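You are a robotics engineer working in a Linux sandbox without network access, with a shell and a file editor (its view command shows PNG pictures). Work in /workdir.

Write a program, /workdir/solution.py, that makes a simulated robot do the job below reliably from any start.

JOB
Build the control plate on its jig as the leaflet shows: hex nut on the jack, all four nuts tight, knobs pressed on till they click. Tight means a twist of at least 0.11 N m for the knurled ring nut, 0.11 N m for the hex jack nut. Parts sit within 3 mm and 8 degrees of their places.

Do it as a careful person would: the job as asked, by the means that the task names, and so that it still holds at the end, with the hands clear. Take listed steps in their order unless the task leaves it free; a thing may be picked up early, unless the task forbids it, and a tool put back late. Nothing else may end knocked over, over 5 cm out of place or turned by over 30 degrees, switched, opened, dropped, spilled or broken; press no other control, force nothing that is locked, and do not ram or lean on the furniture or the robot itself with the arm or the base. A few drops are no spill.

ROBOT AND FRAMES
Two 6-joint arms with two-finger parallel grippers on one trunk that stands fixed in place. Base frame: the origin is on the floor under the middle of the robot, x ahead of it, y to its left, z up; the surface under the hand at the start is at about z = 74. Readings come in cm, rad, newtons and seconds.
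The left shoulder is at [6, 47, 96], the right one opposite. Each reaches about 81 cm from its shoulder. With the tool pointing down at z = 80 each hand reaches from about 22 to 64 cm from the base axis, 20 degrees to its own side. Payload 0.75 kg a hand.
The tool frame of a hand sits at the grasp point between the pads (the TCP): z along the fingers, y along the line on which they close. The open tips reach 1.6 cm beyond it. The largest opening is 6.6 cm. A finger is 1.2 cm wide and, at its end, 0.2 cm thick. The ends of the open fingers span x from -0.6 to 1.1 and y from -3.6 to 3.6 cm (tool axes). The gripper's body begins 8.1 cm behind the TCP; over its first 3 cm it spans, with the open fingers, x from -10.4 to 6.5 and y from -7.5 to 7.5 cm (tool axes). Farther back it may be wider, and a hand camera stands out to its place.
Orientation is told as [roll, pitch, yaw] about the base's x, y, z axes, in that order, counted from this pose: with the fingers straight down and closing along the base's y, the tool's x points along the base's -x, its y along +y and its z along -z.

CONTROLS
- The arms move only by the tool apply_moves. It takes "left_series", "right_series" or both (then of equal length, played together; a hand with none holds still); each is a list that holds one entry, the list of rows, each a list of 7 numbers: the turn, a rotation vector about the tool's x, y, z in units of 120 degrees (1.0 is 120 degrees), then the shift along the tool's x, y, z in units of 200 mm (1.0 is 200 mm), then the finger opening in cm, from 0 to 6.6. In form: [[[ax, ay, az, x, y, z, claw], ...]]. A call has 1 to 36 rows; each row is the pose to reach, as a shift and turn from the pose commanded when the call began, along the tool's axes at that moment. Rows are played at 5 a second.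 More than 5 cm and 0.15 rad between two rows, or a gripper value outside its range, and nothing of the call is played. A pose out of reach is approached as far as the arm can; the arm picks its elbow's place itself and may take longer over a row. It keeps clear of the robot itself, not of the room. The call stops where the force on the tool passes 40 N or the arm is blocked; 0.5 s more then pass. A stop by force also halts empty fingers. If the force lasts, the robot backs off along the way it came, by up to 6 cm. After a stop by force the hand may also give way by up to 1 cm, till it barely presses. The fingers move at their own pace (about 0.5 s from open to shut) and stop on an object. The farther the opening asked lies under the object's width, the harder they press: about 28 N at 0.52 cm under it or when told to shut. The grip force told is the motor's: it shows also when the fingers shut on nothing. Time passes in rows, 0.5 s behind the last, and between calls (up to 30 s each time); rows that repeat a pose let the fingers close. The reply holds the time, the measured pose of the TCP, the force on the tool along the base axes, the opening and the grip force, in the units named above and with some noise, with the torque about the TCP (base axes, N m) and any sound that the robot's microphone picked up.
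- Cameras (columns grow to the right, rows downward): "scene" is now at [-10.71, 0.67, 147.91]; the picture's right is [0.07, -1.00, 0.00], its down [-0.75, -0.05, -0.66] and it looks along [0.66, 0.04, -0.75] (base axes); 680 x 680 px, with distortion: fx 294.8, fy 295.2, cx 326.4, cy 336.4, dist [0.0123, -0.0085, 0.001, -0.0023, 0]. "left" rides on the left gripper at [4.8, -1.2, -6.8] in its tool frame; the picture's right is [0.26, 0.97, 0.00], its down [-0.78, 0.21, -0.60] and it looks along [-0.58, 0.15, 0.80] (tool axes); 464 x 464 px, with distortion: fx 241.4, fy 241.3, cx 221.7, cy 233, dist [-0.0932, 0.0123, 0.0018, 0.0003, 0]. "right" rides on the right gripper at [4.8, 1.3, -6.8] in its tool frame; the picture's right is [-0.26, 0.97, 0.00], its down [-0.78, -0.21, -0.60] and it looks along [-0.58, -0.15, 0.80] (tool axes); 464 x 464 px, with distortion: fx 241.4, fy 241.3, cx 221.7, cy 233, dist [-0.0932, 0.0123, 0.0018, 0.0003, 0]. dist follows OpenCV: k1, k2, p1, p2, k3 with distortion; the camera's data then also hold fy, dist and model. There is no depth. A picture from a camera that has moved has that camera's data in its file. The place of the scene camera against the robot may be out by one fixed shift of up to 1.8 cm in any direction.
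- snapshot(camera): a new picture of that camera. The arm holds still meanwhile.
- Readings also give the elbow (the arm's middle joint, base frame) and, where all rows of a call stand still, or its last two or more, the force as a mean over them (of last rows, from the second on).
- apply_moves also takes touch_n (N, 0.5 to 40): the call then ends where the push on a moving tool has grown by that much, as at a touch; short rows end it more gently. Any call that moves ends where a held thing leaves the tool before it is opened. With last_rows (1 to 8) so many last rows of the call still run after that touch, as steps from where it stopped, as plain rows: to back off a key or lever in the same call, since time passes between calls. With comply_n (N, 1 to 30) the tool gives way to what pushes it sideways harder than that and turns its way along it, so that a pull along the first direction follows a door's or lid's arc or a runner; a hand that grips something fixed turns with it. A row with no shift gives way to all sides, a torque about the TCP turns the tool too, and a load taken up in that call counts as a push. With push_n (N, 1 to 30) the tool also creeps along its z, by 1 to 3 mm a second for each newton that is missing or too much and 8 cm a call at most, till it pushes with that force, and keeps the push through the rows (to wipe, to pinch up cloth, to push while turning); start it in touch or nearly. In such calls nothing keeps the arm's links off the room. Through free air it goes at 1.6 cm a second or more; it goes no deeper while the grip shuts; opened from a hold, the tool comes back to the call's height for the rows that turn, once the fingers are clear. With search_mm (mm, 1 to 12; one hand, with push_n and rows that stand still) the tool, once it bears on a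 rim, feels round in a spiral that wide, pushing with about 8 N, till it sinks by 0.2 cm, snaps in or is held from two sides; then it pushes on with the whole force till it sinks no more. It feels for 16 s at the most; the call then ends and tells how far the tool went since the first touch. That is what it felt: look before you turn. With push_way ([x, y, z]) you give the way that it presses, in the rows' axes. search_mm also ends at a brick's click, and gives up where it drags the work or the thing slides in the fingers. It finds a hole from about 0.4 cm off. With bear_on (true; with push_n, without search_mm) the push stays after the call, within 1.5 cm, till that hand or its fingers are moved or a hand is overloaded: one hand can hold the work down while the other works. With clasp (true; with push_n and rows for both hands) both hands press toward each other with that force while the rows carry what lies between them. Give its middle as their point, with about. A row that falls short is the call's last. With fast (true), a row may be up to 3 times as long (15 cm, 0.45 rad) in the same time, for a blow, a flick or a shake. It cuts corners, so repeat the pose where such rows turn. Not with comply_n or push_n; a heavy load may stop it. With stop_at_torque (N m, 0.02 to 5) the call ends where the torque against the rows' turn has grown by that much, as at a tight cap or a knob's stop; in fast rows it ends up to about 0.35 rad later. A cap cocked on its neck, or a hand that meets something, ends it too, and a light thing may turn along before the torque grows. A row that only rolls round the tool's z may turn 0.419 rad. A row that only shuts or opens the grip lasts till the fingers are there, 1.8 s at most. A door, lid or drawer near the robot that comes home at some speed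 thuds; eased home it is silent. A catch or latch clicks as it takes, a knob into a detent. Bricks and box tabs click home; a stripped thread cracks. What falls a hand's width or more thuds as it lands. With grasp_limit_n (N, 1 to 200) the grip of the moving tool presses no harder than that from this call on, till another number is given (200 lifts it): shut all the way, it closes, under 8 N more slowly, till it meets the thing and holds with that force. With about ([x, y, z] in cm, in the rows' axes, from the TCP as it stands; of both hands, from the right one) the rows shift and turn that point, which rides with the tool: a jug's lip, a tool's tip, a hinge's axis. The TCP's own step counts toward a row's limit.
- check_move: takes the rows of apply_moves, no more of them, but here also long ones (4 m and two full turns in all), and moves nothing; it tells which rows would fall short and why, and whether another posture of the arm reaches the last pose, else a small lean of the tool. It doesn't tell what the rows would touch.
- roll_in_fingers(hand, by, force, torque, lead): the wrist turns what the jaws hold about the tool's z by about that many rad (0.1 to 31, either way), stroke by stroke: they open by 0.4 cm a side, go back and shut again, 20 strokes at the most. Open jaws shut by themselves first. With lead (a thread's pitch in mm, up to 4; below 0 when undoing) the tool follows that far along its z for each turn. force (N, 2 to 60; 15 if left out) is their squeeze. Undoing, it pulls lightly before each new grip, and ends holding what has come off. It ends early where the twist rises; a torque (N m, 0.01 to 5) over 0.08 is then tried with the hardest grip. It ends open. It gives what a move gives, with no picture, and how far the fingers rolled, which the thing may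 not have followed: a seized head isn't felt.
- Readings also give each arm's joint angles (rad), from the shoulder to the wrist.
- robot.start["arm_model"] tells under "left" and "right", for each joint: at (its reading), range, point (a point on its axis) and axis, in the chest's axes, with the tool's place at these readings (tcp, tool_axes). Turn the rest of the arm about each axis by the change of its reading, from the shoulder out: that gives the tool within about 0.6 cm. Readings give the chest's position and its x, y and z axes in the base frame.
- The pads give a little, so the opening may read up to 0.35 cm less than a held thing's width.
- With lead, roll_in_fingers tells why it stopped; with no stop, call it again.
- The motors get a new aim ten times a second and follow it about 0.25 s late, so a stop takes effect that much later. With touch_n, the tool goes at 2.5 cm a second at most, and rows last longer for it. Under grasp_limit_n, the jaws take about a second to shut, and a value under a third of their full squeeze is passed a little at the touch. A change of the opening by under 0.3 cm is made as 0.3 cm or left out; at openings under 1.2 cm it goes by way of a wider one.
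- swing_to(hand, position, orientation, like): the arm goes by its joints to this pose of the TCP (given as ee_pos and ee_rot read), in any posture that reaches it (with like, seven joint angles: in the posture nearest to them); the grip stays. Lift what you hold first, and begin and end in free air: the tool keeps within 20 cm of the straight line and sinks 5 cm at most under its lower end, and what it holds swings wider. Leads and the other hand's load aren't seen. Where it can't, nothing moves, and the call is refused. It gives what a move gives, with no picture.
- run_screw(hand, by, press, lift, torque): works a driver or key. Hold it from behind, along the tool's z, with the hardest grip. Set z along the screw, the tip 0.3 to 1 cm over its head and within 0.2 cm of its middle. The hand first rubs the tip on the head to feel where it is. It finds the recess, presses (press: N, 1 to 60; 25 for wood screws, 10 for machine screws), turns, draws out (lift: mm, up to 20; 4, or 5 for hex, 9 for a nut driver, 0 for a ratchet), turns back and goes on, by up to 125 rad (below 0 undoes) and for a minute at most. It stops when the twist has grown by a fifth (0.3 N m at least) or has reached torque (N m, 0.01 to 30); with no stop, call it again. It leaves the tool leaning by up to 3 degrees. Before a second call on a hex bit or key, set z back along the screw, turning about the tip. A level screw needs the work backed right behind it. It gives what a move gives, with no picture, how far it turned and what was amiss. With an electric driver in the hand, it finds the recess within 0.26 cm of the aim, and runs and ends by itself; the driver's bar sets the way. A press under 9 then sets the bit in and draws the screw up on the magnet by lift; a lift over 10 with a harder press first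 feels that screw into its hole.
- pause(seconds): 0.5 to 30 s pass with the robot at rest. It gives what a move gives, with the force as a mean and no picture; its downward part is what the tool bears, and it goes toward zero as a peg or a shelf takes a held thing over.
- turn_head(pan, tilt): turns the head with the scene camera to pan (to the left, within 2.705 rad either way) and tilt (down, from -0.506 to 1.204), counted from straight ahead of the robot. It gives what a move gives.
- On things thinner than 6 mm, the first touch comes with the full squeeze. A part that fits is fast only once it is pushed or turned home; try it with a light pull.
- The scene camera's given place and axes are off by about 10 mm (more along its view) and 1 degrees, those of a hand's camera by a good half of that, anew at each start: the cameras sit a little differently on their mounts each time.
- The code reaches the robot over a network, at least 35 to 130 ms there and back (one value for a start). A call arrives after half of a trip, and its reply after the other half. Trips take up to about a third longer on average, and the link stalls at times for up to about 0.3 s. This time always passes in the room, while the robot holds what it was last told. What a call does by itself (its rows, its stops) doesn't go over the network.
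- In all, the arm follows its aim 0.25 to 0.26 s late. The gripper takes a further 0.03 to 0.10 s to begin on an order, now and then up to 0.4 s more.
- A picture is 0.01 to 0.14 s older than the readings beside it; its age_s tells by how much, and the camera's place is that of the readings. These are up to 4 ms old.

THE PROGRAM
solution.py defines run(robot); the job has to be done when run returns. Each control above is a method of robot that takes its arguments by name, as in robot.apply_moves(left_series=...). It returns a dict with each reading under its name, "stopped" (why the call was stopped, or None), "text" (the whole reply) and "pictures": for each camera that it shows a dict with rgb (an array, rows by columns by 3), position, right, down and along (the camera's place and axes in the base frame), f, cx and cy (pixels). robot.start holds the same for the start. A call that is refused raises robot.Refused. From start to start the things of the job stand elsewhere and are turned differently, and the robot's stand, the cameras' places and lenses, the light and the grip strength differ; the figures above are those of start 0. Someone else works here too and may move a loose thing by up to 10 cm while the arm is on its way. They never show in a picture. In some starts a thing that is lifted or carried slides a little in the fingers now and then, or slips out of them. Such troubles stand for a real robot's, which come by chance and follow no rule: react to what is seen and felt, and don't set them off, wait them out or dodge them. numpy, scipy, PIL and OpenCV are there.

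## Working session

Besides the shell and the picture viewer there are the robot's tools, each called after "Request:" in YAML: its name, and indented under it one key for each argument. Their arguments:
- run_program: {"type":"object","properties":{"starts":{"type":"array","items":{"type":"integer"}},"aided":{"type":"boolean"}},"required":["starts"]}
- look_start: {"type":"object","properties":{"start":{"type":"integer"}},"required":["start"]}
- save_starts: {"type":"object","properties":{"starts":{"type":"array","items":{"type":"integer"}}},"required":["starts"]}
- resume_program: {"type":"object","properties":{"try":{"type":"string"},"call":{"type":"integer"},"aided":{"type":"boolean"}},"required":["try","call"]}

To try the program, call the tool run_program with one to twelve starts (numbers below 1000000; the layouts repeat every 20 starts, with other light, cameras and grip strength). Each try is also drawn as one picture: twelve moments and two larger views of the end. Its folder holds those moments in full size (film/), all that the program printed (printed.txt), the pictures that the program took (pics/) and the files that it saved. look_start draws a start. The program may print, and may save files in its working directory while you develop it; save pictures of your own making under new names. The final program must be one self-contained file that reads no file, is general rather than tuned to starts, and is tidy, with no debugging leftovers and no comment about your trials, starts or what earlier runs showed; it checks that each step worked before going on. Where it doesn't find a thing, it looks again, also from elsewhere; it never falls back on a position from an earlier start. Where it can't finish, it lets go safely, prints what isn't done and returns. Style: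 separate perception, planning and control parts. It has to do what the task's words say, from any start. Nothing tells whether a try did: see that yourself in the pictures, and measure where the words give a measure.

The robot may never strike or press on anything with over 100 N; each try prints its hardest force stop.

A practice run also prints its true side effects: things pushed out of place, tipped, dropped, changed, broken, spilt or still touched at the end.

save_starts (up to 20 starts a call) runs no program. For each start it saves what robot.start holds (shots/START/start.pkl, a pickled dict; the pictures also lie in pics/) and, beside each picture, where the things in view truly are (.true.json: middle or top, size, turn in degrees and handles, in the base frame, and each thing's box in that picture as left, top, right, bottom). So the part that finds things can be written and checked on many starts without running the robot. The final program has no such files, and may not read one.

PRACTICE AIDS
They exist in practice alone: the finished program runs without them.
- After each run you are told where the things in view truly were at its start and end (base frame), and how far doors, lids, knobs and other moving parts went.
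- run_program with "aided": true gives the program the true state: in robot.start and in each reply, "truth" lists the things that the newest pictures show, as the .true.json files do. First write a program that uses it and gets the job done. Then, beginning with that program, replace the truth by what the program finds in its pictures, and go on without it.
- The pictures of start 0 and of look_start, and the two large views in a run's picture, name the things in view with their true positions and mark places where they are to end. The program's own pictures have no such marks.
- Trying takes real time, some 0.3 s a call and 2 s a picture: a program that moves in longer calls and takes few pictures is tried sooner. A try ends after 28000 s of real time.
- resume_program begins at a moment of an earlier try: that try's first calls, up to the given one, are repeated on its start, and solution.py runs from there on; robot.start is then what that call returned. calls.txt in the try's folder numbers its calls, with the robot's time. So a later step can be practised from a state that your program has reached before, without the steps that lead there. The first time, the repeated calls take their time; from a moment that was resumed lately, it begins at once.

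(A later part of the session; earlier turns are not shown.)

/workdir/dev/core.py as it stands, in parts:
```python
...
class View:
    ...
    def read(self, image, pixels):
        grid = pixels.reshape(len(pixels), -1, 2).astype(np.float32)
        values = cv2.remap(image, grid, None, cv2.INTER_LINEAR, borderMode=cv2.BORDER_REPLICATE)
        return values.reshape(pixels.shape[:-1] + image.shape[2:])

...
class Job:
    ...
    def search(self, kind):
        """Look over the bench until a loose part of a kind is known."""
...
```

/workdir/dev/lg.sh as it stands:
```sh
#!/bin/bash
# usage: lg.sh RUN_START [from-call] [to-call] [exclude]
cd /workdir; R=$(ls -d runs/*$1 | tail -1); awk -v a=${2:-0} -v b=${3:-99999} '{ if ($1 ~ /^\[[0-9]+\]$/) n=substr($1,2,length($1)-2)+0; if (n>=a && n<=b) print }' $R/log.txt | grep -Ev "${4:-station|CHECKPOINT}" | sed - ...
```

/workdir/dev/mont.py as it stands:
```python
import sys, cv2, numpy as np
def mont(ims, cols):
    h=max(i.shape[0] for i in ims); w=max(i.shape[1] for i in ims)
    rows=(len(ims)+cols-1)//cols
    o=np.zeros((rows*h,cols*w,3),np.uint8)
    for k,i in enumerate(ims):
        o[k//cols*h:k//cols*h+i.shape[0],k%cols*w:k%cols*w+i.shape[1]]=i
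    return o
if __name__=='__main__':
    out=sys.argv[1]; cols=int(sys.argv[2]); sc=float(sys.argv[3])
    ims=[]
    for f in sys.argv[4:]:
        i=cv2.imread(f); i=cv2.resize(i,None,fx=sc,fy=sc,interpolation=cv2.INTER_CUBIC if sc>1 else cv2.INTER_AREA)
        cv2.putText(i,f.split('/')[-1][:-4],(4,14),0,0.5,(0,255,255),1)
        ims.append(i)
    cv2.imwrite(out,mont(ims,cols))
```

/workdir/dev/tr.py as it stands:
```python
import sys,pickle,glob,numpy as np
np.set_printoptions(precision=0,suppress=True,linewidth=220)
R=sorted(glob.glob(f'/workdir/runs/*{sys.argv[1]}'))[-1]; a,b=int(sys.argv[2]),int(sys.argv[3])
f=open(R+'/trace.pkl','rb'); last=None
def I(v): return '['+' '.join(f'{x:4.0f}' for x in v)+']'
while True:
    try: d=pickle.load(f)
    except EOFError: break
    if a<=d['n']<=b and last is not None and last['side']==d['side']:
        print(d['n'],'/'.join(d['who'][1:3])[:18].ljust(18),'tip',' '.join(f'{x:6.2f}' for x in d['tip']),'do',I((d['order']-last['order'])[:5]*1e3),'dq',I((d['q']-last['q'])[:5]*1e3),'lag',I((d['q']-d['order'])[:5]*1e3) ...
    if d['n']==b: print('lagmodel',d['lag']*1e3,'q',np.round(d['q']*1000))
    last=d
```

```bash
cd /workdir; for s in 144 146 147 148 149 150 151 152 153 155 157 162; do echo "== $s $(grep -c TASK runs/035_start$s/log.txt) tasks"; grep -h "TROUBLE\|DONE\|ENOUGH\|heard: thud\|left the tool" runs/035_start$s/log.txt | cut -c1-90 | awk '{printf "%s; ", $0}' | cut -c1-900; echo; done
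```

```text
== 144 17 tasks
[290] TEXT right stopped in row 4 (right hand): the held thing left the tool; the commande; [290] TROUBLE the arm was stopped; [315] TROUBLE the plate has left the fingers; [329] TROUBLE the plate cannot be taken; [342] TROUBLE the plate cannot be taken; [355] TROUBLE the plate cannot be taken; [368] TROUBLE the plate cannot be taken; [381] TROUBLE the plate cannot be taken; [394] TROUBLE the plate cannot be taken; [407] TROUBLE the plate cannot be taken; [420] TROUBLE the plate cannot be taken;     job.build(); job.withdraw(); note('DONE'); print('DONE',core.CALLS[0],'calls',list(job; 

== 146 31 tasks
[198] TROUBLE the fingers did not get down round the plate; [364] TROUBLE the fingers missed the washer; [387] TEXT right stopped in row 3 (right hand): the held thing left the tool; the commande; [387] TROUBLE the arm was stopped; [408] TEXT right stopped in row 3 (right hand): the held thing left the tool; the commande; [408] TROUBLE the arm was stopped; [479] TROUBLE the ring nut is no longer where it was; [1150] DONE; 

== 147 22 tasks
[67] TROUBLE the pot is no longer where it was; [878] TROUBLE no washer is to be found; [1219] TROUBLE no washer is to be found; [1394] TROUBLE the washer is no longer where it was; [1695] TROUBLE no washer is to be found; [2036] TROUBLE no washer is to be found; [2377] TROUBLE no washer is to be found; [2570] TROUBLE no washer is to be found; [2573] ENOUGH; 

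== 148 23 tasks
[485] TROUBLE no washer is to be found; [549] TROUBLE no washer is to be found; [613] TROUBLE no washer is to be found; [677] TROUBLE no washer is to be found; [741] TROUBLE no washer is to be found; [805] TROUBLE no washer is to be found; [869] TROUBLE no washer is to be found; [933] TROUBLE no washer is to be found; [997] TROUBLE no washer is to be found; [1061] TROUBLE no washer is to be found;     job.build(); job.withdraw(); note('DONE'); print('DONE',core.CALLS[0],'calls',list(job; 

== 149 25 tasks
[1055] DONE; 

== 150 23 tasks
[509] TROUBLE no washer is to be found; [572] TROUBLE no washer is to be found; [635] TROUBLE no washer is to be found; [698] TROUBLE no washer is to be found; [761] TROUBLE no washer is to be found; [824] TROUBLE no washer is to be found; [887] TROUBLE no washer is to be found; [950] TROUBLE no washer is to be found; [1013] TROUBLE no washer is to be found; [1076] TROUBLE no washer is to be found;     job.build(); job.withdraw(); note('DONE'); print('DONE',core.CALLS[0],'calls',list(job; 

== 151 24 tasks
[962] DONE; 

== 152 23 tasks
[963] DONE; 

== 153 26 tasks
[162] TROUBLE the fingers missed the jack; [1052] DONE; 

== 155 19 tasks
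[238] TROUBLE the jack is no longer where it was; [361] TROUBLE no jack is to be found; [412] TROUBLE the jack is no longer where it was; [451] TROUBLE the jack is no longer where it was; [574] TROUBLE no jack is to be found; [620] TROUBLE the jack is no longer where it was;     job.build(); job.withdraw(); note('DONE'); print('DONE',core.CALLS[0],'calls',list(job; 

== 157 26 tasks
[519] TROUBLE the ring nut is no longer where it was; [1043] DONE; 

== 162 33 tasks
[248] TEXT right stopped in row 3 (right hand): the held thing left the tool; the commande; [248] TROUBLE the arm was stopped; [377] TEXT right stopped in row 4 (right hand): the held thing left the tool; the commande; [377] TROUBLE the arm was stopped; [397] TEXT right stopped in row 4 (right hand): the held thing left the tool; the commande; [397] TROUBLE the arm was stopped; [415] TROUBLE the fingers missed the washer; [430] TEXT right stopped in row 4 (right hand): the held thing left the tool; the commande; [430] TROUBLE the arm was stopped; [450] TEXT right stopped in row 4 (right hand): the held thing left the tool; the commande; [450] TROUBLE the arm was stopped; [1400] ENOUGH; 
```

```bash
cd /workdir; W=200 bash dev/lg.sh 035_start155 150 330 "station|glide|\] plate"
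```

```text
[150] grip [0.046 0.008 0.032] 0.700 32.900 [-5.927 30.092 2.355]
[151] held jack 0.557 0.535 [0.087 0.006 0.081 -0.009 -0.021 -0.014]
[154] held jack 0.650 0.658 [-0.031 -0.004 -0.092 0.017 -0.005 0.02 ]
[158] sink 2 0.074 [-0.023 -0.001 0.049] [-0.9 1.5 5. ]
[162] put jack 0.635 [-14.991 5.552 -0.003]
[162] TASK fetch jack -6.300 t 248.200 cpu 34 real 289
[162] plan jack 0.000 right [-14.991 5.552 -0.003] 0.052 False True [0. -6.3 0.78]
[166] found [-14.991 5.553 0. ] [('jack', [-15.0, 5.5, 0.0], 49, 0, 0.79), ('knob', [-8.6, 9.7, -0.0], -2, 0, 0.74)]
[166] plan jack 0.000 right [-15.019 5.508 0.001] 0.012 False True [0. -6.3 0.78]
[168] seen jack 0.761 [0.037 0.002 0.001 -0. -0.001 0.003]
[172] grip [-0.003 0.055 -0.032] 0.720 32.800 [-14.963 5.448 2.414]
[173] held jack 0.778 0.781 [0.001 -0.01 0.046 0.001 -0.014 0.013]
[176] held jack 0.699 0.744 [-0.269 0.003 -0.125 -0.001 0.134 0.009]
[178] held jack 0.609 0.644 [-0.303 0.012 -0.002 0.002 0.116 0.003]
[184] sink 3 0.648 [-0.008 -0.04 -0.697] [-7.6 -6.7 13.9]
[185] wiggled [0.291 0.126 0.605]
[187] sink 2 0.611 [-0.186 -0.123 -0.566] [-2.1 -4.8 13.6]
[188] wiggled [0.028 0.095 0.52 ]
[190] sink 2 0.489 [-0.033 -0.103 -0.509] [-4.5 -3.8 21.9]
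[194] sight jack -6.300 askew 0.975 4.199 0.320 [0.002 -6.314 0.737] 0.081 2.757
[196] sight jack -6.300 askew 0.868 4.633 0.256 [0.006 -6.307 0.828] 0.848 10.095
[198] sight jack -6.300 askew 0.898 4.329 0.307 [0.089 -6.31 0.828] 2.128 6.900
[198] INSPECTED jack -6.300 askew
[198] sight pot -2.100 seated 0.996 6.911 0.734 [0.022 -2.062 1.805] 0.549 0.449
[198] TASK tamp jack -6.300 t 312.500 cpu 37 real 351
[211] sink 2 0.649 [-0.038 -0.116 -1.126] [-8.4 -4.3 26. ]
[217] sight jack -6.300 askew 0.838 4.600 0.314 [0.103 -6.358 0.872] 1.609 14.347
[219] sight jack -6.300 askew 0.877 4.416 0.305 [0.121 -6.319 0.889] 3.594 10.218
[219] INSPECTED jack -6.300 askew
[219] TASK tamp jack -6.300 t 344.400 cpu 39 real 379
[228] sink 2 0.656 [0.034 -0.117 -1.06 ] [-7.4 -5.9 19.3]
[234] sight jack -6.300 askew 0.808 4.599 0.244 [0.182 -6.352 0.98 ] 4.636 16.398
[236] sight jack -6.300 askew 0.883 4.530 0.359 [0.13 -6.307 0.937] 4.141 7.255
[236] INSPECTED jack -6.300 askew
[236] TASK take_off jack -6.300 t 372.000 cpu 40 real 401
[238] seen jack 0.310 [0.322 0.062 0.003 -0.055 0.092 -0.052]
[238] TROUBLE the jack is no longer where it was
[247] INSPECTED jack -6.300 hidden
[247] TASK fetch jack -6.300 t 388.900 cpu 41 real 414
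[247] plan jack 0.022 right [0.13 -6.307 0.937] 1.148 False True [0. -6.3 0.78]
[249] found [0.019 -6.325 0. ] []
[253] found [-9. 22. 0.] [('knob', [-0.5, 19.7, -0.0], -1, 0, 0.63)]
[255] found [9. 24. 0.] [('knob', [-0.4, 19.7, -0.0], 0, 0, 0.53)]
[259] found [12. 8. 0.] [('knob', [-0.4, 19.7, -0.0], 0, 0, 0.76)]
[261] found [-9. 6. 0.] [('knob', [-8.6, 9.7, -0.0], 0, 0, 0.68), ('knob', [-0.4, 19.7, -0.0], 0, 0, 0.73)]
[263] found [-9. -10. 0.] [('jack', [-0.4, -6.4, 1.6], -4, 0, 0.51)]
[263] plan jack 0.000 right [-0.449 -6.447 1.62 ] 0.002 False True [0. -6.3 0.78]
[265] found [-0.449 -6.447 0. ] []
[269] found [-9. 22. 0.] [('knob', [-0.5, 19.7, -0.0], -1, 0, 0.65), ('knob', [-8.6, 9.7, -0.0], 1, 0, 0.69)]
[271] found [9. 24. 0.] [('knob', [-0.4, 19.7, 0.0], 0, 0, 0.57)]
[275] found [12. 8. 0.] [('knob', [-0.4, 19.7, -0.0], 0, 0, 0.74)]
[277] found [-9. 6. 0.] [('knob', [-8.6, 9.7, -0.0], 1, 0, 0.68), ('knob', [-0.5, 19.7, -0.0], 0, 0, 0.73)]
[279] found [-9. -10. 0.] [('jack', [-0.4, -6.4, 1.6], 175, 0, 0.51)]
[279] plan jack 0.000 right [-0.42 -6.446 1.62 ] 0.004 False True [0. -6.3 0.78]
[281] found [-0.42 -6.447 0. ] []
[285] found [-9. 22. 0.] [('knob', [-0.5, 19.7, -0.0], 0, 0, 0.66), ('knob', [-8.6, 9.8, -0.0], 1, 0, 0.7)]
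[287] found [9. 24. 0.] [('knob', [-0.4, 19.7, 0.0], 0, 0, 0.53)]
[291] found [12. 8. 0.] [('knob', [-0.4, 19.7, -0.0], 0, 0, 0.76)]
[293] found [-9. 6. 0.] [('knob', [-8.6, 9.7, -0.0], -2, 0, 0.66), ('knob', [-0.4, 19.7, -0.0], 0, 0, 0.75)]
[295] found [-9. -10. 0.] [('jack', [-0.4, -6.4, 1.6], 178, 0, 0.5)]
[295] plan jack 0.000 right [-0.424 -6.405 1.62 ] 0.003 False True [0. -6.3 0.78]
[297] found [-0.424 -6.405 0. ] []
[301] found [-9. 22. 0.] [('knob', [-0.5, 19.7, -0.0], -1, 0, 0.67), ('knob', [-8.6, 9.7, -0.0], 0, 0, 0.71)]
[303] found [9. 24. 0.] [('knob', [-0.4, 19.7, 0.0], -1, 0, 0.6)]
[307] found [12. 8. 0.] [('knob', [-0.4, 19.7, -0.0], 2, 0, 0.74)]
[309] found [-9. 6. 0.] [('knob', [-8.6, 9.7, -0.0], 0, 0, 0.64), ('knob', [-0.5, 19.6, -0.0], 0, 0, 0.73)]
[311] found [-9. -10. 0.] [('jack', [-0.4, -6.4, 1.6], 178, 0, 0.49)]
[311] plan jack 0.000 right [-0.448 -6.415 1.62 ] 0.003 False True [0. -6.3 0.78]
[313] found [-0.448 -6.415 0. ] []
[317] found [-9. 22. 0.] [('knob', [-0.5, 19.7, -0.0], -1, 0, 0.68), ('knob', [-8.6, 9.7, -0.0], 0, 0, 0.67)]
[319] found [9. 24. 0.] [('knob', [-0.5, 19.7, 0.0], 1, 0, 0.53)]
[323] found [12. 8. 0.] [('knob', [-0.4, 19.7, -0.0], -1, 0, 0.75)]
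[325] found [-9. 6. 0.] [('knob', [-8.6, 9.7, -0.0], -2, 0, 0.65), ('knob', [-0.4, 19.7, -0.0], 0, 0, 0.72)]
[327] found [-9. -10. 0.] [('jack', [-0.4, -6.4, 1.6], -2, 0, 0.48)]
[327] plan jack 0.000 right [-0.434 -6.399 1.62 ] 0.002 False True [0. -6.3 0.78]
[329] found [-0.434 -6.399 0. ] []
```

```bash
cd /workdir; R=runs/035_start155; python3 dev/mont.py /tmp/m.png 4 0.9 $R/o0173_held.jpg $R/o0176_held.jpg $R/o0178_held.jpg $R/o0194_sight.jpg $R/o0196_sight.jpg $R/o0198_sight.jpg $R/o0238_seen.jpg $R/o0249_found.jpg
```

```text
(no output)
```

View /tmp/m.png

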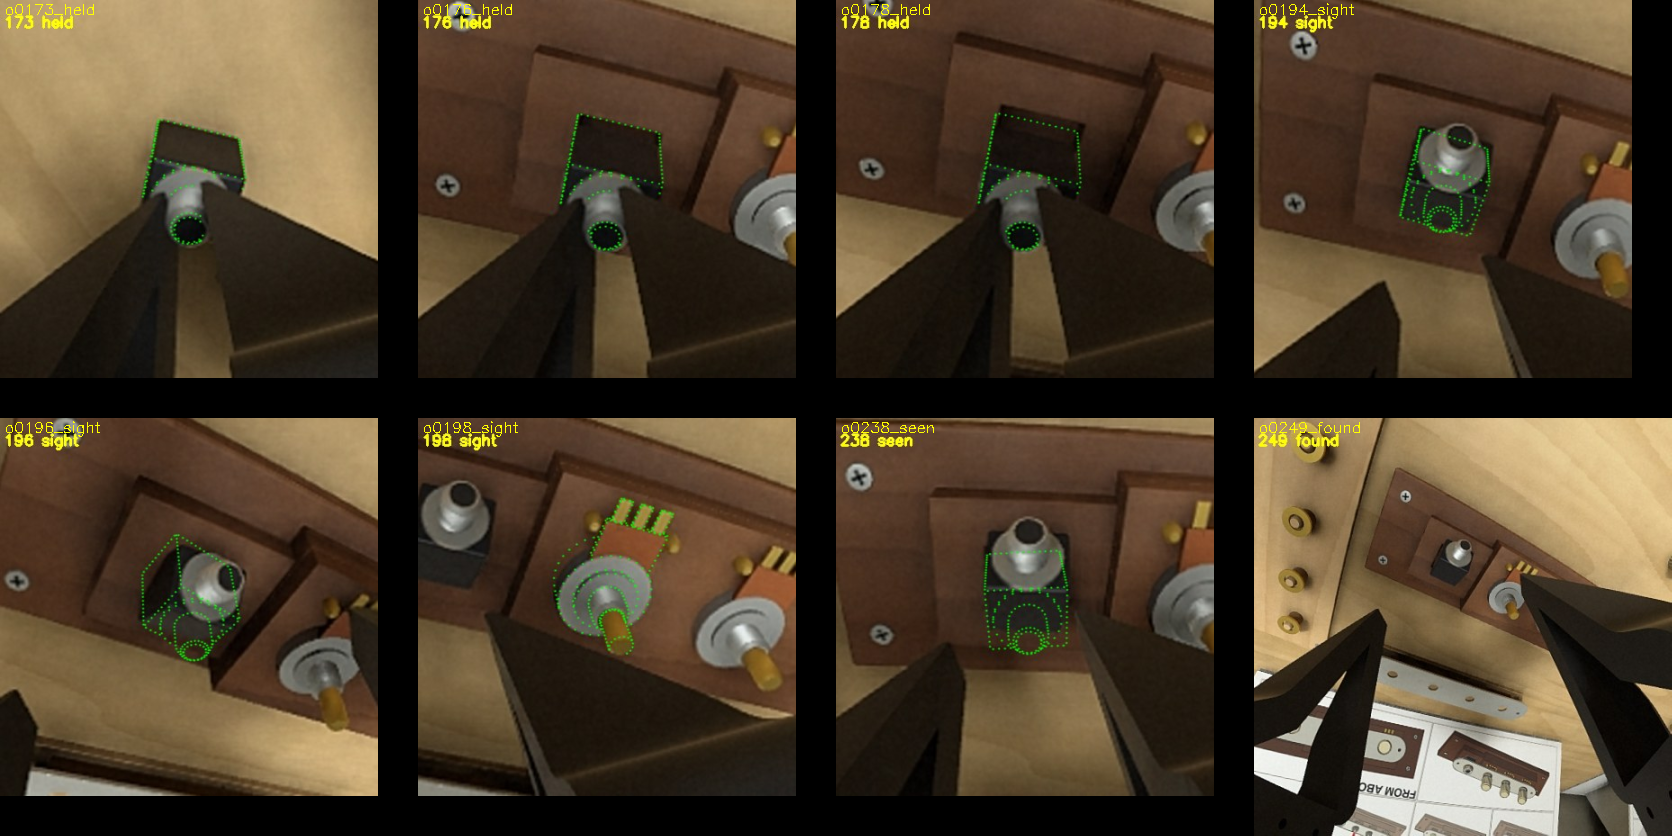

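```bash
cd /workdir; W=190 bash dev/lg.sh 035_start148 330 440 "station|glide|\] plate"; echo; W=190 bash dev/lg.sh 035_start150 255 460 "station|glide|\] plate|sight pot"
```

```text
[337] sink 4 0 [0.053 0.068 0.038] [-5.8 -4.8 2.2]
[341] sight ring nut 6.300 seated 1.000 1.594 0.700 [-0.026 6.356 3.818] 0.136 0.000
[341] DOUBT washer 6.300
[345] sight washer 6.300 askew 0.949 0.660 0.839 [0.07 6.277 3.816] 0.214 0.000
[347] sight washer 6.300 askew 0.917 0.753 0.784 [0.061 6.335 3.822] 1.651 0.000
[347] INSPECTED washer 6.300 askew
[347] TASK take_off ring nut 6.300 t 507.100 cpu 51 real 605
[349] seen ring nut 0.714 [0.03 -0.055 0.002 -0. 0. 0.002]
[355] grip [-0.007 -0.041 -0.038] 1.570 32.900 [-0.001 6.325 3.796]
[356] held ring nut 0.729 0.771 [0.053 0.093 -0.16 0.057 -0.04 0.004]
[359] held ring nut 0.633 0.711 [-0.057 -0.062 0.197 0.025 -0.026 -0.001]
[361] held ring nut 0.773 0.774 [0.006 -0.008 0.007 -0.012 0.017 0.009]
[367] sink 1 0.072 [0.04 0.004 -0.074] [-0.9 4.1 2.9]
[371] put ring nut 0.792 [-15.058 0.517 0.001]
[371] TASK tamp washer 6.300 t 534.900 cpu 52 real 639
[386] sink 5 0.661 [-0.057 0.025 -0.216] [-4.6 5.3 8.1]
[392] sight washer 6.300 askew 0.523 1.554 0.285 [0.103 6.305 3.898] 1.171 0.000
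[394] sight washer 6.300 missing 0.434 1.512 0.305 [0.09 6.31 3.848] 0.589 0.000
[396] sight washer 6.300 askew 0.594 1.489 0.307 [0.123 6.415 4.118] 1.766 0.000
[396] INSPECTED washer 6.300 askew
[396] TASK tamp washer 6.300 t 572.200 cpu 53 real 687
[407] sink 3 0.048 [0.173 -0.077 -0.03 ] [-5.5 4.9 2.1]
[413] sight washer 6.300 missing 0.346 1.538 0.271 [0.108 6.413 4.067] 1.997 0.000
[415] sight washer 6.300 missing 0.304 1.464 0.289 [0.108 6.408 4.069] 2.806 0.000
[415] INSPECTED washer 6.300 missing
[417] found [0. 6.3 0. ] []
[419] found [0. 6.3 0. ] []
[422] found [0. 6.3 0. ] []
[422] TASK fetch washer 6.300 t 613.600 cpu 55 real 736
[426] found [0. -18. 0.] [('ring nut', [-2.6, -21.5, 1.6], 0, 0, 0.78)]
[428] found [8. -18. 0.] [('ring nut', [6.2, -21.5, 1.6], 0, 0, 0.75), ('hex nut', [10.6, -21.5, 1.6], 0, 0, 0.71)]
[432] found [-9. 22. 0.] []
[434] found [9. 24. 0.] []
[436] found [12. 8. 0.] []
[438] found [-9. 6. 0.] []

[262] sink 5 0 [0.061 -0.099 -0.05 ] [-7.5 5.4 2.1]
[266] sight plate 0 seated 1.000 47.319 0.906 [-0.018 0.084 3.082] 0.236 0.614
[266] TASK fetch washer 6.300 t 376.500 cpu 43 real 416
[266] plan washer 0.852 left [-2.619 -15.975 1.6 ] 15.999 False True [0. 6.3 3.65]
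[268] found [-2.619 -15.975 0. ] [('ring nut', [-2.6, -21.5, 1.6], 0, 0, 0.76), ('ring nut', [1.8, -21.5, 1.6], 0, 0, 0.71), ('washer', [1.8, -15.9, 1.6], 0, 0, 0.72), ('washer', [-2.6, -16.
[268] plan washer 0.855 left [-2.596 -15.983 1.601] 16.005 False True [0. 6.3 3.65]
[270] seen washer 0.787 [-0.007 0.004 0.002 -0. -0. 0. ]
[274] grip [-0. -0.033 -0.031] 1.670 32.900 [-2.474 -16.161 1.627]
[275] held washer 0.775 0.776 [0.01 -0.006 0.028 -0.012 -0.003 0.004]
[278] held washer 0.703 0.643 [0.008 -0.017 -0.046 -0.059 -0.027 0.005]
[289] sink 6 0.033 [0.104 -0.024 0.007] [-4.8 4.4 3. ]
[293] sight washer 6.300 seated 0.983 1.615 0.806 [-0.051 6.337 3.262] 0.183 0.000
[293] TASK fetch washer 2.100 t 411.300 cpu 46 real 461
[293] plan washer 1.658 left [1.773 -15.917 1.6 ] 25.006 False True [0. 2.1 3.65]
[295] found [1.773 -15.917 0. ] [('ring nut', [1.8, -21.5, 1.6], 0, 0, 0.74), ('washer', [6.2, -15.9, 1.6], 0, 0, 0.68), ('washer', [1.8, -15.9, 1.6], 0, 0, 0.72), ('ring nut', [6.2, -21.5, 
[295] plan washer 1.654 left [1.782 -15.915 1.601] 25.006 False True [0. 2.1 3.65]
[297] seen washer 0.791 [0.017 0.003 0.003 -0. -0. 0. ]
[301] grip [-0.054 0.048 -0.047] 1.650 33.200 [1.965 -16.058 1.636]
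[302] held washer 0.818 0.834 [0.008 -0.001 0.022 -0. -0.005 -0.004]
[305] held washer 0.749 0.615 [0.077 -0.074 -0.107 -0.037 -0.024 0.006]
[318] sink 7 0.136 [0.048 -0.043 0.158] [-3.9 3.4 1.6]
[322] sight washer 2.100 seated 0.947 1.598 0.800 [-0.054 2.091 3.269] 0.358 0.000
[322] TASK fetch washer -2.100 t 446.800 cpu 48 real 509
[322] plan washer 2.104 right [6.177 -15.913 1.6 ] 25.007 False True [0. -2.1 3.65]
[326] found [6.177 -15.913 0. ] [('washer', [6.2, -15.9, 1.6], 0, 0, 0.61), ('washer', [10.9, -17.4, 0.5], 0, 0, 0.62), ('ring nut', [1.8, -21.5, 1.6], 0, 0, 0.66), ('ring nut', [6.2, -21.5,
[326] plan washer 2.102 right [6.202 -15.91 1.6 ] 25.003 False True [0. -2.1 3.65]
[328] seen washer 0.809 [-0.028 0.025 0.004 0. 0. 0.001]
[333] grip [0.042 -0.043 0.053] 1.650 32.700 [6.349 -15.884 1.638]
[334] held washer 0.811 0.859 [0.023 -0.015 0.162 0.004 0.022 -0. ]
[337] held washer 0.759 0.780 [-0.003 0.014 -0.094 -0.006 0.005 0.007]
[349] sink 7 0.275 [0.012 -0.089 -0.069] [3.4 5.2 6.4]
[353] sight washer -2.100 seated 1.000 1.783 0.806 [-0.006 -2.012 3.28 ] 0.309 0.000
[353] TASK fetch washer -6.300 t 488.400 cpu 51 real 569
[353] plan washer 1.999 right [10.936 -17.388 0.48 ] 24.997 True True [0. -6.3 3.55]
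[356] found [10.936 -17.388 0. ] [('ring nut', [6.2, -21.5, 1.6], 1, 0, 0.65), ('hex nut', [10.6, -21.5, 1.6], 1, 0, 0.69), ('washer', [10.8, -17.4, 0.5], 0, 0, 0.51)]
[356] plan washer 1.650 right [10.824 -17.404 0.48 ] 20.003 True True [0. -6.3 3.55]
[358] seen washer 0.722 [0.055 0.014 0.003 0. -0. -0.001]
[365] sink 2 0.350 [-0.024 -0.026 -0.395] [-15.8 -10.5 7.5]
[366] grip [0.057 0.017 0.095] 1.620 33.400 [10.744 -17.089 0.719]
[367] held washer 0.694 0.763 [-0.005 -0.035 -0.055 0.03 -0.003 -0.007]
[370] held washer 0.603 0.582 [-0.006 -0.035 0.011 -0.003 -0.006 0.007]
[379] sink 3 0.258 [-0.005 0.03 -0.042] [-7.1 -7.5 1.8]
[383] sight washer -6.300 seated 0.909 1.675 0.716 [-0.039 -6.394 3.383] 0.822 0.000
[383] TASK fetch ring nut 2.100 t 523.400 cpu 52 real 607
[383] plan ring nut 1.566 right [-2.605 -21.55 1.6 ] 0.003 False False [-10. -9.5 0. ]
[385] found [-2.605 -21.55 0. ] [('ring nut', [1.8, -21.5, 1.6], 1, 0, 0.57), ('ring nut', [-2.6, -21.5, 1.6], 0, 0, 0.61)]
[385] plan ring nut 1.567 right [-2.583 -21.497 1.599] 0.004 False False [-10. -9.5 0. ]
[387] seen ring nut 0.589 [0.006 -0.02 -0.001 0. 0. 0.003]
[392] grip [0.013 -0.009 0.031] 1.570 33.200 [-2.59 -21.498 1.507]
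[393] held ring nut 0.631 0.628 [0.028 0.034 0.013 -0.022 0. 0. ]
[396] held ring nut 0.621 0.542 [0.015 0.113 -0.159 0.319 -0.067 -0.028]
[404] sink 3 0.479 [-0.027 -0.039 -0.113] [-3.9 -7.8 4.9]
[408] put ring nut 0.670 [-9.948 -9.466 -0. ]
[408] TASK fetch ring nut 2.100 t 553.000 cpu 54 real 635
[408] plan ring nut 0.032 left [-9.948 -9.466 -0. ] 0.009 True True [0. 2.1 3.95]
[412] found [-9.948 -9.466 0. ] [('ring nut', [-10.0, -9.4, -0.0], 0, 0, 0.84)]
[412] plan ring nut 0.032 left [-9.966 -9.431 -0. ] 0.008 True True [0. 2.1 3.95]
[414] seen ring nut 0.705 [0.012 -0.037 0.001 -0. -0. 0.001]
[420] sink 3 0.423 [0.022 0.012 -0.328] [1.7 0.2 11.4]
[421] grip [-0.041 0.1 0.028] 1.570 32.600 [-10.272 -9.785 0.007]
[422] held ring nut 0.617 0.593 [0.008 -0.016 -0.004 -0.219 -0.197 0.029]
[425] held ring nut 0.698 0.702 [0.022 0.013 -0.005 -0.022 -0.004 -0.002]
[434] sink 4 0.101 [0.024 -0.102 0.066] [-7.4 6.9 2.1]
[438] sight ring nut 2.100 seated 0.916 1.697 0.761 [0.037 2.099 3.866] 5.967 0.000
[438] DOUBT washer 6.300
[440] sight washer 6.300 missing 0.159 1.532 0.362 [0.117 6.416 3.931] 0.220 0.000
[442] sight washer 6.300 missing 0.192 1.498 0.299 [0.061 6.266 3.93 ] 0.730 0.000
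[442] INSPECTED washer 6.300 missing
[444] found [0. 6.3 0. ] []
[446] found [0. 6.3 0. ] []
[449] found [0. 6.3 0. ] []
[449] TASK fetch washer 6.300 t 608.000 cpu 58 real 687
[453] found [0. -18. 0.] [('ring nut', [1.8, -21.5, 1.6], 1, 0, 0.55)]
[455] found [8. -18. 0.] [('ring nut', [1.8, -21.5, 1.6], 0, 0, 0.72), ('hex nut', [10.6, -21.5, 1.6], 0, 0, 0.69), ('ring nut', [6.2, -21.5, 1.6], -2, 0, 0.57)]
[459] found [-9. 22. 0.] []
```

```bash
cd /workdir; R=runs/035_start150; Q=runs/035_start148; python3 dev/mont.py /tmp/m.png 4 0.9 $R/o0293_sight.jpg $R/o0440_sight.jpg $R/o0442_sight.jpg $R/o0444_found.jpg $Q/o0345_sight.jpg $Q/o0392_sight.jpg $Q/o0413_sight.jpg $Q/o0415_sight.jpg;  W=190 bash dev/lg.sh 035_start148 196 335 "station|glide|\] plate|sight pot|found|plan"; python3 dev/tr.py 035_start150 422 438 | cut -c1-60
```

```text
[204] sink 5 0.364 [0.088 -0.059 0.007] [-2.9 2.3 2. ]
[208] sight plate 0 seated 0.997 40.598 0.953 [0.089 0.01 3.027] 1.058 0.103
[208] TASK fetch washer 6.300 t 317.300 cpu 38 real 367
[214] seen washer 0.863 [-0.011 -0.008 0.003 0. -0. 0.001]
[219] grip [0.054 0.046 0.015] 1.660 33.100 [-2.8 -16.187 1.588]
[220] held washer 0.866 0.885 [-0.022 -0.027 0.081 0.028 -0.023 0.001]
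[224] held washer 0.874 0.875 [-0.002 -0.001 0.011 0.008 -0.005 0.001]
[234] sink 3 0.559 [0.01 -0.013 -1.049] [-4.9 -5.7 2. ]
[238] sight washer 6.300 seated 0.978 1.754 0.882 [0.045 6.356 3.241] 0.249 0.000
[238] TASK fetch washer 2.100 t 363.400 cpu 42 real 422
[242] seen washer 0.608 [-0.012 -0.024 0.002 0. -0. 0.003]
[247] grip [0.043 0.037 0.05 ] 1.660 33.400 [6.308 -15.84 1.546]
[248] held washer 0.686 0.693 [-0.011 -0.004 0.04 0.005 -0.011 0.003]
[251] held washer 0.670 0.675 [-0.051 -0.038 0.059 -0.006 0.006 0.001]
[253] held washer 0.591 0.595 [-0.017 -0.013 0.021 -0.004 0. 0.003]
[259] sink 5 0.054 [-0.029 -0.066 -0.061] [-10.2 -12. 1.7]
[263] sight washer 2.100 seated 0.933 1.505 0.736 [-0.042 2.101 3.306] 0.581 0.000
[263] TASK fetch washer -2.100 t 396.800 cpu 45 real 466
[267] seen washer 0.588 [-0.003 -0.004 0.003 0. -0. -0.002]
[271] grip [0.04 0.076 0.041] 1.660 33.400 [1.925 -15.871 1.488]
[272] held washer 0.626 0.602 [-0.011 -0.001 0.048 0.02 -0.018 0. ]
[275] held washer 0.649 0.646 [0.003 0.002 -0.004 0.004 -0.007 0.001]
[282] sink 6 0 [0.012 0.053 0.032] [-11.6 -13.7 1.4]
[286] sight washer -2.100 seated 0.938 1.529 0.770 [0.019 -2.125 3.32 ] 2.247 0.000
[286] TASK fetch washer -6.300 t 425.400 cpu 47 real 506
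[290] seen washer 0.578 [0.006 -0.004 0.005 0. -0. 0.005]
[298] sink 3 0.444 [-0.057 -0.025 -0.361] [-3.2 -1.9 5.2]
[299] grip [-0.067 -0.029 0.061] 1.650 32.600 [10.104 -17.392 0.57 ]
[300] held washer 0.604 0.590 [0.016 0.003 -0.018 0.096 -0.031 0.001]
[303] held washer 0.598 0.597 [0.022 0.052 -0.123 0.087 -0.032 -0.001]
[310] sink 4 0.287 [-0.028 0.072 0.068] [2.6 3.1 1.6]
[314] sight washer -6.300 seated 0.977 1.780 0.773 [-0.009 -6.431 3.251] 2.708 0.000
[314] TASK fetch ring nut 6.300 t 458.500 cpu 48 real 556
[318] seen ring nut 0.778 [0.019 -0.003 -0.001 0. -0. 0.001]
[323] grip [-0.02 -0.033 -0.021] 1.570 33.400 [1.722 -21.587 1.712]
[324] held ring nut 0.686 0.731 [0.065 0.045 -0.093 0.083 -0.113 -0.011]
[327] held ring nut 0.770 0.779 [0.014 0.009 -0.016 0.034 -0.043 -0.004]
423 follow/move        tip -10.15  -9.53   1.76 do [   0  -8
424 follow/move        tip  -0.09   2.07   5.70 do [ 286 -11
426 nudge/glide        tip   0.15   2.06   5.44 do [   0    
427 nudge/glide        tip  -0.02   2.09   5.32 do [  -0    
428 nudge/glide        tip  -0.07   2.05   5.29 do [  -0    
429 nudge/glide        tip  -0.12   2.11   5.07 do [   0    
430 nudge/glide        tip   0.00   2.04   5.07 do [   0    
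431 nudge/sink         tip   0.16   2.02   4.72 do [   0    
432 nudge/sink         tip   0.11   1.93   4.44 do [  -0    
433 nudge/sink         tip  -0.08   2.08   4.19 do [   0    
434 nudge/sink         tip  -0.00   2.13   3.89 do [   0    
435 relax/let_go       tip   0.04   2.10   3.90 do [  -2  -2
436 grip/let_go        tip   0.06   2.06   3.86 do [   0    
437 follow/move        tip  -0.06   2.11   6.09 do [   0  -6
```

View /tmp/m.png

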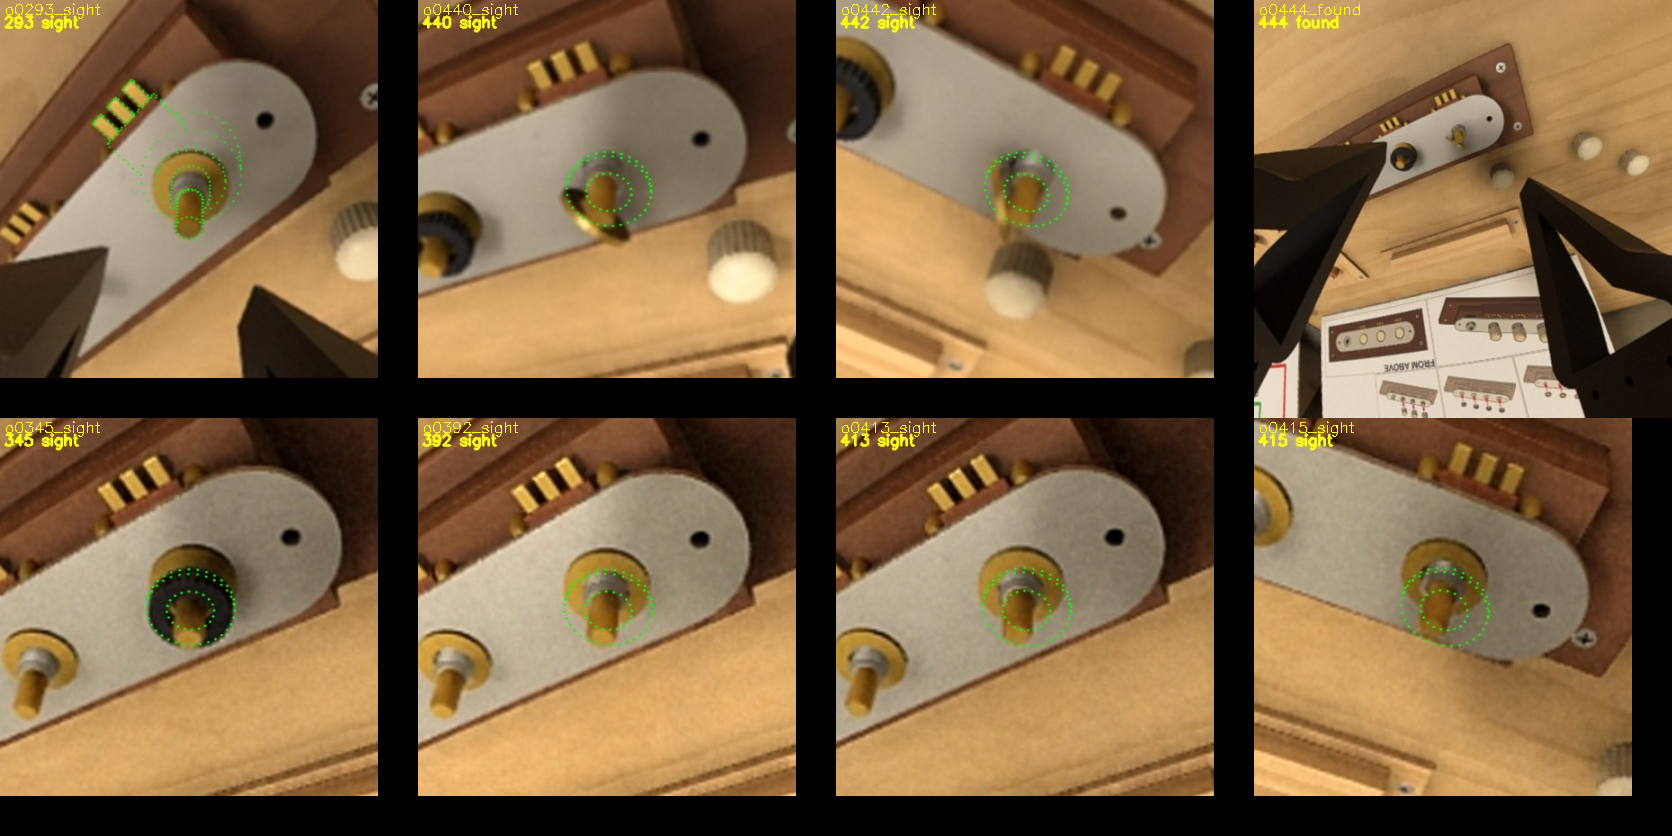

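```bash
cd /workdir; W=170 bash dev/lg.sh 035_start147 440 560 "station|glide|\] plate|sight pot|plan|stroke|regrip|sink" | head -50; W=170 bash dev/lg.sh 035_start144 240 330 "station|glide|sight pot|sink"
```

```text
[449] nut 20.812 0.601 [0.026 2.035 3.638] 0.500 -0.000
[468] nut 31.221 0.598 [0.012 2.043 3.486] 0.123 0.002
[482] TEXT left stopped in row 6 (left hand): the torque grew by the amount asked; the commanded pose is now the measured one ["left joints allow a turn about the tool's 
[484] nut 38.227 0.659 [-0.007 2.071 3.435] 0.278 -0.002
[487] TEXT left stopped in row 3 (left hand): the torque grew by the amount asked; the commanded pose is now the measured one ["left joints allow a turn about the tool's 
[490] nut 38.629 0.657 [0.001 2.051 3.398] 0.390 -0.001
[493] TEXT left stopped in row 3 (left hand): the torque grew by the amount asked; the commanded pose is now the measured one ["left joints allow a turn about the tool's 
[497] TASK fetch ring nut -2.100 t 711.600 cpu 57 real 919
[503] found [6.216 -21.501 0. ] [('hex nut', [10.6, -21.5, 1.6], 0, 0, 0.7), ('ring nut', [6.2, -21.5, 1.6], 0, 0, 0.64)]
[505] seen ring nut 0.716 [0.022 0.025 0. -0. -0. -0. ]
[509] grip [-0.001 -0.011 -0.055] 1.560 27.200 [6.395 -21.331 1.663]
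[510] held ring nut 0.719 0.716 [-0.044 -0.037 0.027 -0.009 0.011 -0. ]
[513] held ring nut 0.694 0.700 [-0.016 -0.011 0.014 -0.013 0.013 0.002]
[522] wiggled [-0.189 -0.168 0.224]
[529] sight ring nut -2.100 seated 0.952 1.606 0.705 [-0.004 -2.096 3.86 ] 0.448 0.000
[529] DOUBT washer -6.300
[531] sight washer -6.300 missing 0.000 1.542 0.114 [0.134 -6.341 3.876] 0.681 0.000
[533] sight washer -6.300 missing 0.000 1.429 0.252 [0.022 -6.32 3.567] 1.366 0.000
[533] INSPECTED washer -6.300 missing
[535] found [0. -6.3 0. ] []
[537] found [0. -6.3 0. ] []
[540] found [0. -6.3 0. ] []
[540] TASK fetch washer -6.300 t 777.100 cpu 62 real 997
[542] found [0. -18. 0.] [('ring nut', [-2.6, -21.5, 1.6], 0, 0, 0.77)]
[544] found [8. -18. 0.] [('hex nut', [10.6, -21.5, 1.6], 1, 0, 0.7)]
[548] found [-9. 22. 0.] []
[550] found [9. 24. 0.] []
[552] found [12. 8. 0.] []
[554] found [-9. 6. 0.] []
[558] found [-9. -10. 0.] []
[560] found [10. -8. 0.] []
[242] put jack 0.658 [-14.839 10.46 -0. ]
[242] TASK fetch jack -6.300 t 384.600 cpu 42 real 406
[242] plan jack 0.000 right [-14.839 10.46 -0. ] 0.023 False True [0. -6.3 0.78]
[246] found [-14.839 10.461 0. ] [('jack', [-14.8, 10.4, 0.0], 19, 0, 0.75)]
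[246] plan jack 0.000 right [-14.799 10.407 0.001] 0.032 False True [0. -6.3 0.78]
[248] seen jack 0.690 [-0.001 0.004 -0.001 0.001 -0. 0.007]
[253] grip [0.013 0.052 0.104] 0.720 30.000 [-14.783 10.497 2.304]
[254] held jack 0.704 0.706 [0.005 -0.021 0.074 -0.002 -0.012 0.009]
[257] held jack 0.594 0.623 [-0.327 -0.06 -0.054 -0.028 0.134 0.003]
[267] wiggled [0.047 -0.051 0.112]
[274] sight jack -6.300 seated 0.996 4.099 0.672 [0.065 -6.28 0.82 ] 1.184 0.420
[274] TASK fetch plate 0 t 435.900 cpu 44 real 454
[276] sight jack -6.300 seated 0.880 4.782 0.661 [0.036 -6.286 0.837] 0.779 0.034
[278] sight jack -6.300 seated 0.882 4.148 0.731 [-0.003 -6.311 0.793] 0.183 0.731
[278] plan plate 1.925 right [12. -0.034 1.691] 25.619 False True [0. 0. 3.4]
[280] plate 0.400 0.922 0.745 [12.015 -0.013 1.704] [0.128 -1.014 0.079] 1.700
[280] plate 1.900 0.912 0.745 [12.015 -0.013 1.703] [0.123 -1.022 0.077] 1.700
[280] plate 4 0.778 0.745 [12.015 -0.012 1.704] [0.095 -1.017 0.062] 1.700
[280] found [11.998 -0.034 0. ] [('plate', [12.0, -0.0, 1.7], 0, 1, 0.75)]
[280] plan plate 1.941 right [12.015 -0.012 1.704] 25.560 False True [0. 0. 3.4]
[282] seen plate 0.898 [0.009 0.029 0.013 -0.002 0. -0.001]
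[287] grip [0.03 -0.058 -0.06 ] 3.480 30.000 [11.987 -6.023 1.157]
[288] held plate 0.926 0.933 [-0.033 0.016 -0.024 0.002 0.024 -0.009]
[290] TEXT right stopped in row 4 (right hand): the held thing left the tool; the commanded pose is now the measured one ["right joints allow a turn about the tool's z of
[290] TROUBLE the arm was stopped
[296] plate 0.400 0.878 0.771 [12.328 -0.417 1.687] [0.071 -0.747 1.364] 1.700
[296] plate 1.900 0.863 0.771 [12.329 -0.416 1.685] [0.081 -0.781 1.364] 1.700
[296] plate 4 0.730 0.772 [12.33 -0.416 1.684] [0.08 -0.794 1.362] 1.700
[296] found [12.035 -6.02 0. ] [('plate', [12.3, -0.4, 1.7], 1, 1, 0.77)]
[296] TASK fetch plate 0 t 467.100 cpu 48 real 483
[298] sight jack -6.300 seated 0.829 4.778 0.665 [0.007 -6.283 0.822] 0.786 0.305
[300] sight jack -6.300 seated 0.803 2.746 0.674 [0.001 -6.308 0.794] 0.733 1.011
[300] plan plate 2.429 right [12.33 -0.416 1.684] 21.841 False True [0. 0. 3.4]
[302] plate 0.400 0.931 0.743 [12.334 -0.41 1.701] [0.143 -0.714 1.345] 1.700
[302] plate 1.900 0.927 0.743 [12.336 -0.41 1.698] [0.174 -0.733 1.362] 1.700
[302] plate 4 0.786 0.743 [12.334 -0.411 1.7 ] [0.17 -0.725 1.363] 1.700
[302] found [12.328 -0.416 0. ] [('plate', [12.3, -0.4, 1.7], 1, 1, 0.74)]
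[302] plan plate 2.440 right [12.334 -0.41 1.701] 21.870 False True [0. 0. 3.4]
[304] seen plate 0.803 [0.046 0.04 0.034 -0.003 0. -0.003]
[312] grip [-0.004 0.064 0.092] 3.310 30.000 [12.004 -5.312 0.759]
[313] held plate 0.066 0.121 [0.153 0.136 -2.777 -0.469 0.006 -0.036]
[315] TROUBLE the plate has left the fingers
[319] sight plate 0 missing 0.035 42.381 0.319 [-0.011 0.172 3.511] 9.278 3.076
[321] sight plate 0 missing 0.015 43.835 0.406 [0.048 -0.326 3.693] 9.885 3.133
[321] INSPECTED plate 0 missing
[323] plate 0.400 0.950 0.912 [-5.154 -2.638 0.452] [-0.389 -11.427 3.194] 0.436
[323] plate 1.900 0.891 0.912 [-5.154 -2.638 0.451] [-0.388 -11.425 3.194] 0.436
[323] plate 4 0.738 0.912 [-5.154 -2.638 0.45 ] [-0.388 -11.415 3.194] 0.436
[323] found [-0.226 -5.35 0. ] [('plate', [-5.2, -2.6, 0.5], 3, 11, 0.91)]
[323] TASK fetch plate 0 t 510.600 cpu 52 real 526
[325] sight jack -6.300 seated 0.778 4.781 0.619 [-0.003 -6.321 0.816] 0.368 0.070
[327] sight jack -6.300 seated 0.939 6.013 0.742 [-0.018 -6.368 0.807] 0.791 1.382
[327] plan plate inf left [-5.154 -2.638 0.45 ] 11.421 False True [0. 0. 3.4]
[329] plate 0.400 0.936 0.909 [-5.177 -2.652 0.474] [-0.354 -11.693 3.114] 0.433
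[329] plate 1.900 0.881 0.909 [-5.177 -2.652 0.474] [-0.354 -11.647 3.114] 0.433
[329] plate 4 0.773 0.910 [-5.176 -2.653 0.472] [-0.349 -11.551 3.112] 0.433
[329] found [-5.174 -2.638 0. ] [('plate', [-5.2, -2.7, 0.5], 3, 12, 0.91)]
[329] plan plate inf left [-5.176 -2.653 0.472] 11.554 False True [0. 0. 3.4]
[329] TROUBLE the plate cannot be taken
```

```bash
cd /workdir; python3 - <<'E'
import glob,re
for f in sorted(glob.glob('runs/03[245]_start*/log.txt')):
    L=open(f).read().split('\n')
    for i,l in enumerate(L):
        if 'seen plate' in l:
            plan=[x for x in L[max(0,i-8):i] if 'plan plate' in x]
            seg=[]
            for x in L[i+1:i+30]:
                if 'TASK' in x: break
                if re.search(r'grip|held|TROUBLE|sight plate',x): seg.append(re.sub(r'\s+',' ',x.split('] ',1)[1]))
            if plan:
                m=re.search(r'plan plate (\S+) (\w+) \[.*?\] (\S+)',plan[-1])
                g=[s for s in seg if s.startswith('grip')]
                gg=re.search(r'\] (\S+) (\S+) \[(.*?)\]',g[0]) if g else None
                hs=[re.search(r'\[(.*)\]',s)[1].split() for s in seg if s.startswith('held')]
                print(f[5:17],m[1],m[2][0],'lean',m[3][:4],*(gg.groups() if gg else ()),'| rot',[max(abs(float(v)) for v in h[3:]) for h in hs],[s[:40] for s in seg if 'TROUBLE' in s],[s.split()[3] for s in seg if s.startswith('sight')][:1])
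E
```

```text
032_start120 0.071 l lean 6.00 3.500 33.200 12.083 0.876 1.561 | rot [0.007] ['TROUBLE the arm was stopped'] ['missing']
032_start121 1.201 r lean 20.3 3.500 33.000 12.104 -3.906 1.455 | rot [0.007, 0.003] [] ['seated']
032_start122 2.982 r lean 30.9 3.440 33.200 11.941 -6.052 1.396 | rot [0.017, 0.003] [] ['seated']
034_start123 2.088 l lean 25.3 3.490 32.900 12.036 6.122 1.073 | rot [0.011, 0.005] [] ['seated']
034_start124 1.959 r lean 25.4 3.480 29.100 12.102 -6.025 1.13  | rot [0.009, 0.006] [] ['seated']
034_start125 0.143 r lean 6.08 3.510 33.500 12.136 -0.928 1.107 | rot [0.001, 0.002] [] ['seated']
034_start126 0.715 l lean 19.9 3.490 33.100 11.992 1.988 1.187 | rot [0.003, 0.004] [] ['seated']
034_start127 0.311 l lean 11.9 3.490 31.000 12.015 1.942 1.133 | rot [0.002, 0.003] [] ['seated']
034_start128 2.052 l lean 25.4 3.500 25.400 12.009 6.047 1.22  | rot [0.01, 0.002] [] ['seated']
034_start129 1.145 l lean 19.9 3.510 33.000 12.013 4.031 1.214 | rot [0.015, 0.004] [] ['askew']
034_start130 0.566 l lean 16.1 3.510 27.100 11.941 1.814 1.228 | rot [0.006] ['TROUBLE the arm was stopped'] []
034_start130 0.551 l lean 16.0 3.510 26.900 12.157 2.054 1.198 | rot [0.011, 0.002] [] ['seated']
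034_start131 0.124 r lean 6.16 3.540 29.100 12.028 -0.982 1.141 | rot [0.002, 0.003] [] ['seated']
034_start132 0.916 r lean 19.8 3.530 31.700 12.041 -3.959 1.34  | rot [0.003, 0.005] [] ['seated']
034_start133 0.301 l lean 12.1 3.510 31.000 11.988 1.931 1.171 | rot [0.006, 0.003] [] ['seated']
034_start142 2.972 r lean 26.6 3.450 31.000 12.099 -6.037 0.931 | rot [0.018, 0.113, 0.006] [] ['seated']
035_start144 1.941 r lean 25.5 3.480 30.000 11.987 -6.023 1.157 | rot [0.024] ['TROUBLE the arm was stopped'] []
035_start144 2.440 r lean 21.8 3.310 30.000 12.004 -5.312 0.759 | rot [0.469] ['TROUBLE the plate has left the fingers'] ['missing']
035_start146 0.762 l lean 20.1 | rot [] ['TROUBLE the fingers did not get down rou'] []
035_start146 0.783 l lean 20.1 3.490 25.700 12.042 1.989 1.229 | rot [0.009, 0.005] [] ['seated']
035_start147 0.333 l lean 12.1 3.500 27.000 12.012 1.921 1.132 | rot [0.006, 0.003] [] ['seated']
035_start148 2.032 l lean 25.3 3.470 32.700 12.064 5.996 1.073 | rot [0.012, 0.003] [] ['seated']
035_start149 1.115 l lean 20.0 3.510 27.000 12.122 3.942 1.45  | rot [0.017, 0.003] [] ['seated']
035_start150 0.575 l lean 16.1 3.480 32.800 12.107 1.86 1.196 | rot [0.01, 0.015] [] ['seated']
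035_start151 0.113 r lean 6.11 3.510 32.600 12.006 -1.062 1.088 | rot [0.007, 0.004] [] ['seated']
035_start152 0.927 r lean 19.9 3.510 32.600 11.983 -3.989 1.127 | rot [0.006, 0.006] [] ['seated']
035_start153 0.307 l lean 12.0 3.500 29.900 11.987 1.918 1.191 | rot [0.008, 0.012] [] ['seated']
035_start157 1.302 l lean 20.5 3.490 25.700 11.884 4.049 0.953 | rot [0.017, 0.011] [] ['seated']
035_start162 3.016 r lean 31.3 3.400 33.300 12.027 -6.071 0.969 | rot [0.014, 0.132, 0.018] ['TROUBLE the arm was stopped'] ['missing']
035_start162 2.059 r lean 11.8 3.530 33.000 -5.105 -5.838 0.484 | rot [0.017, 0.005] [] ['seated']
```

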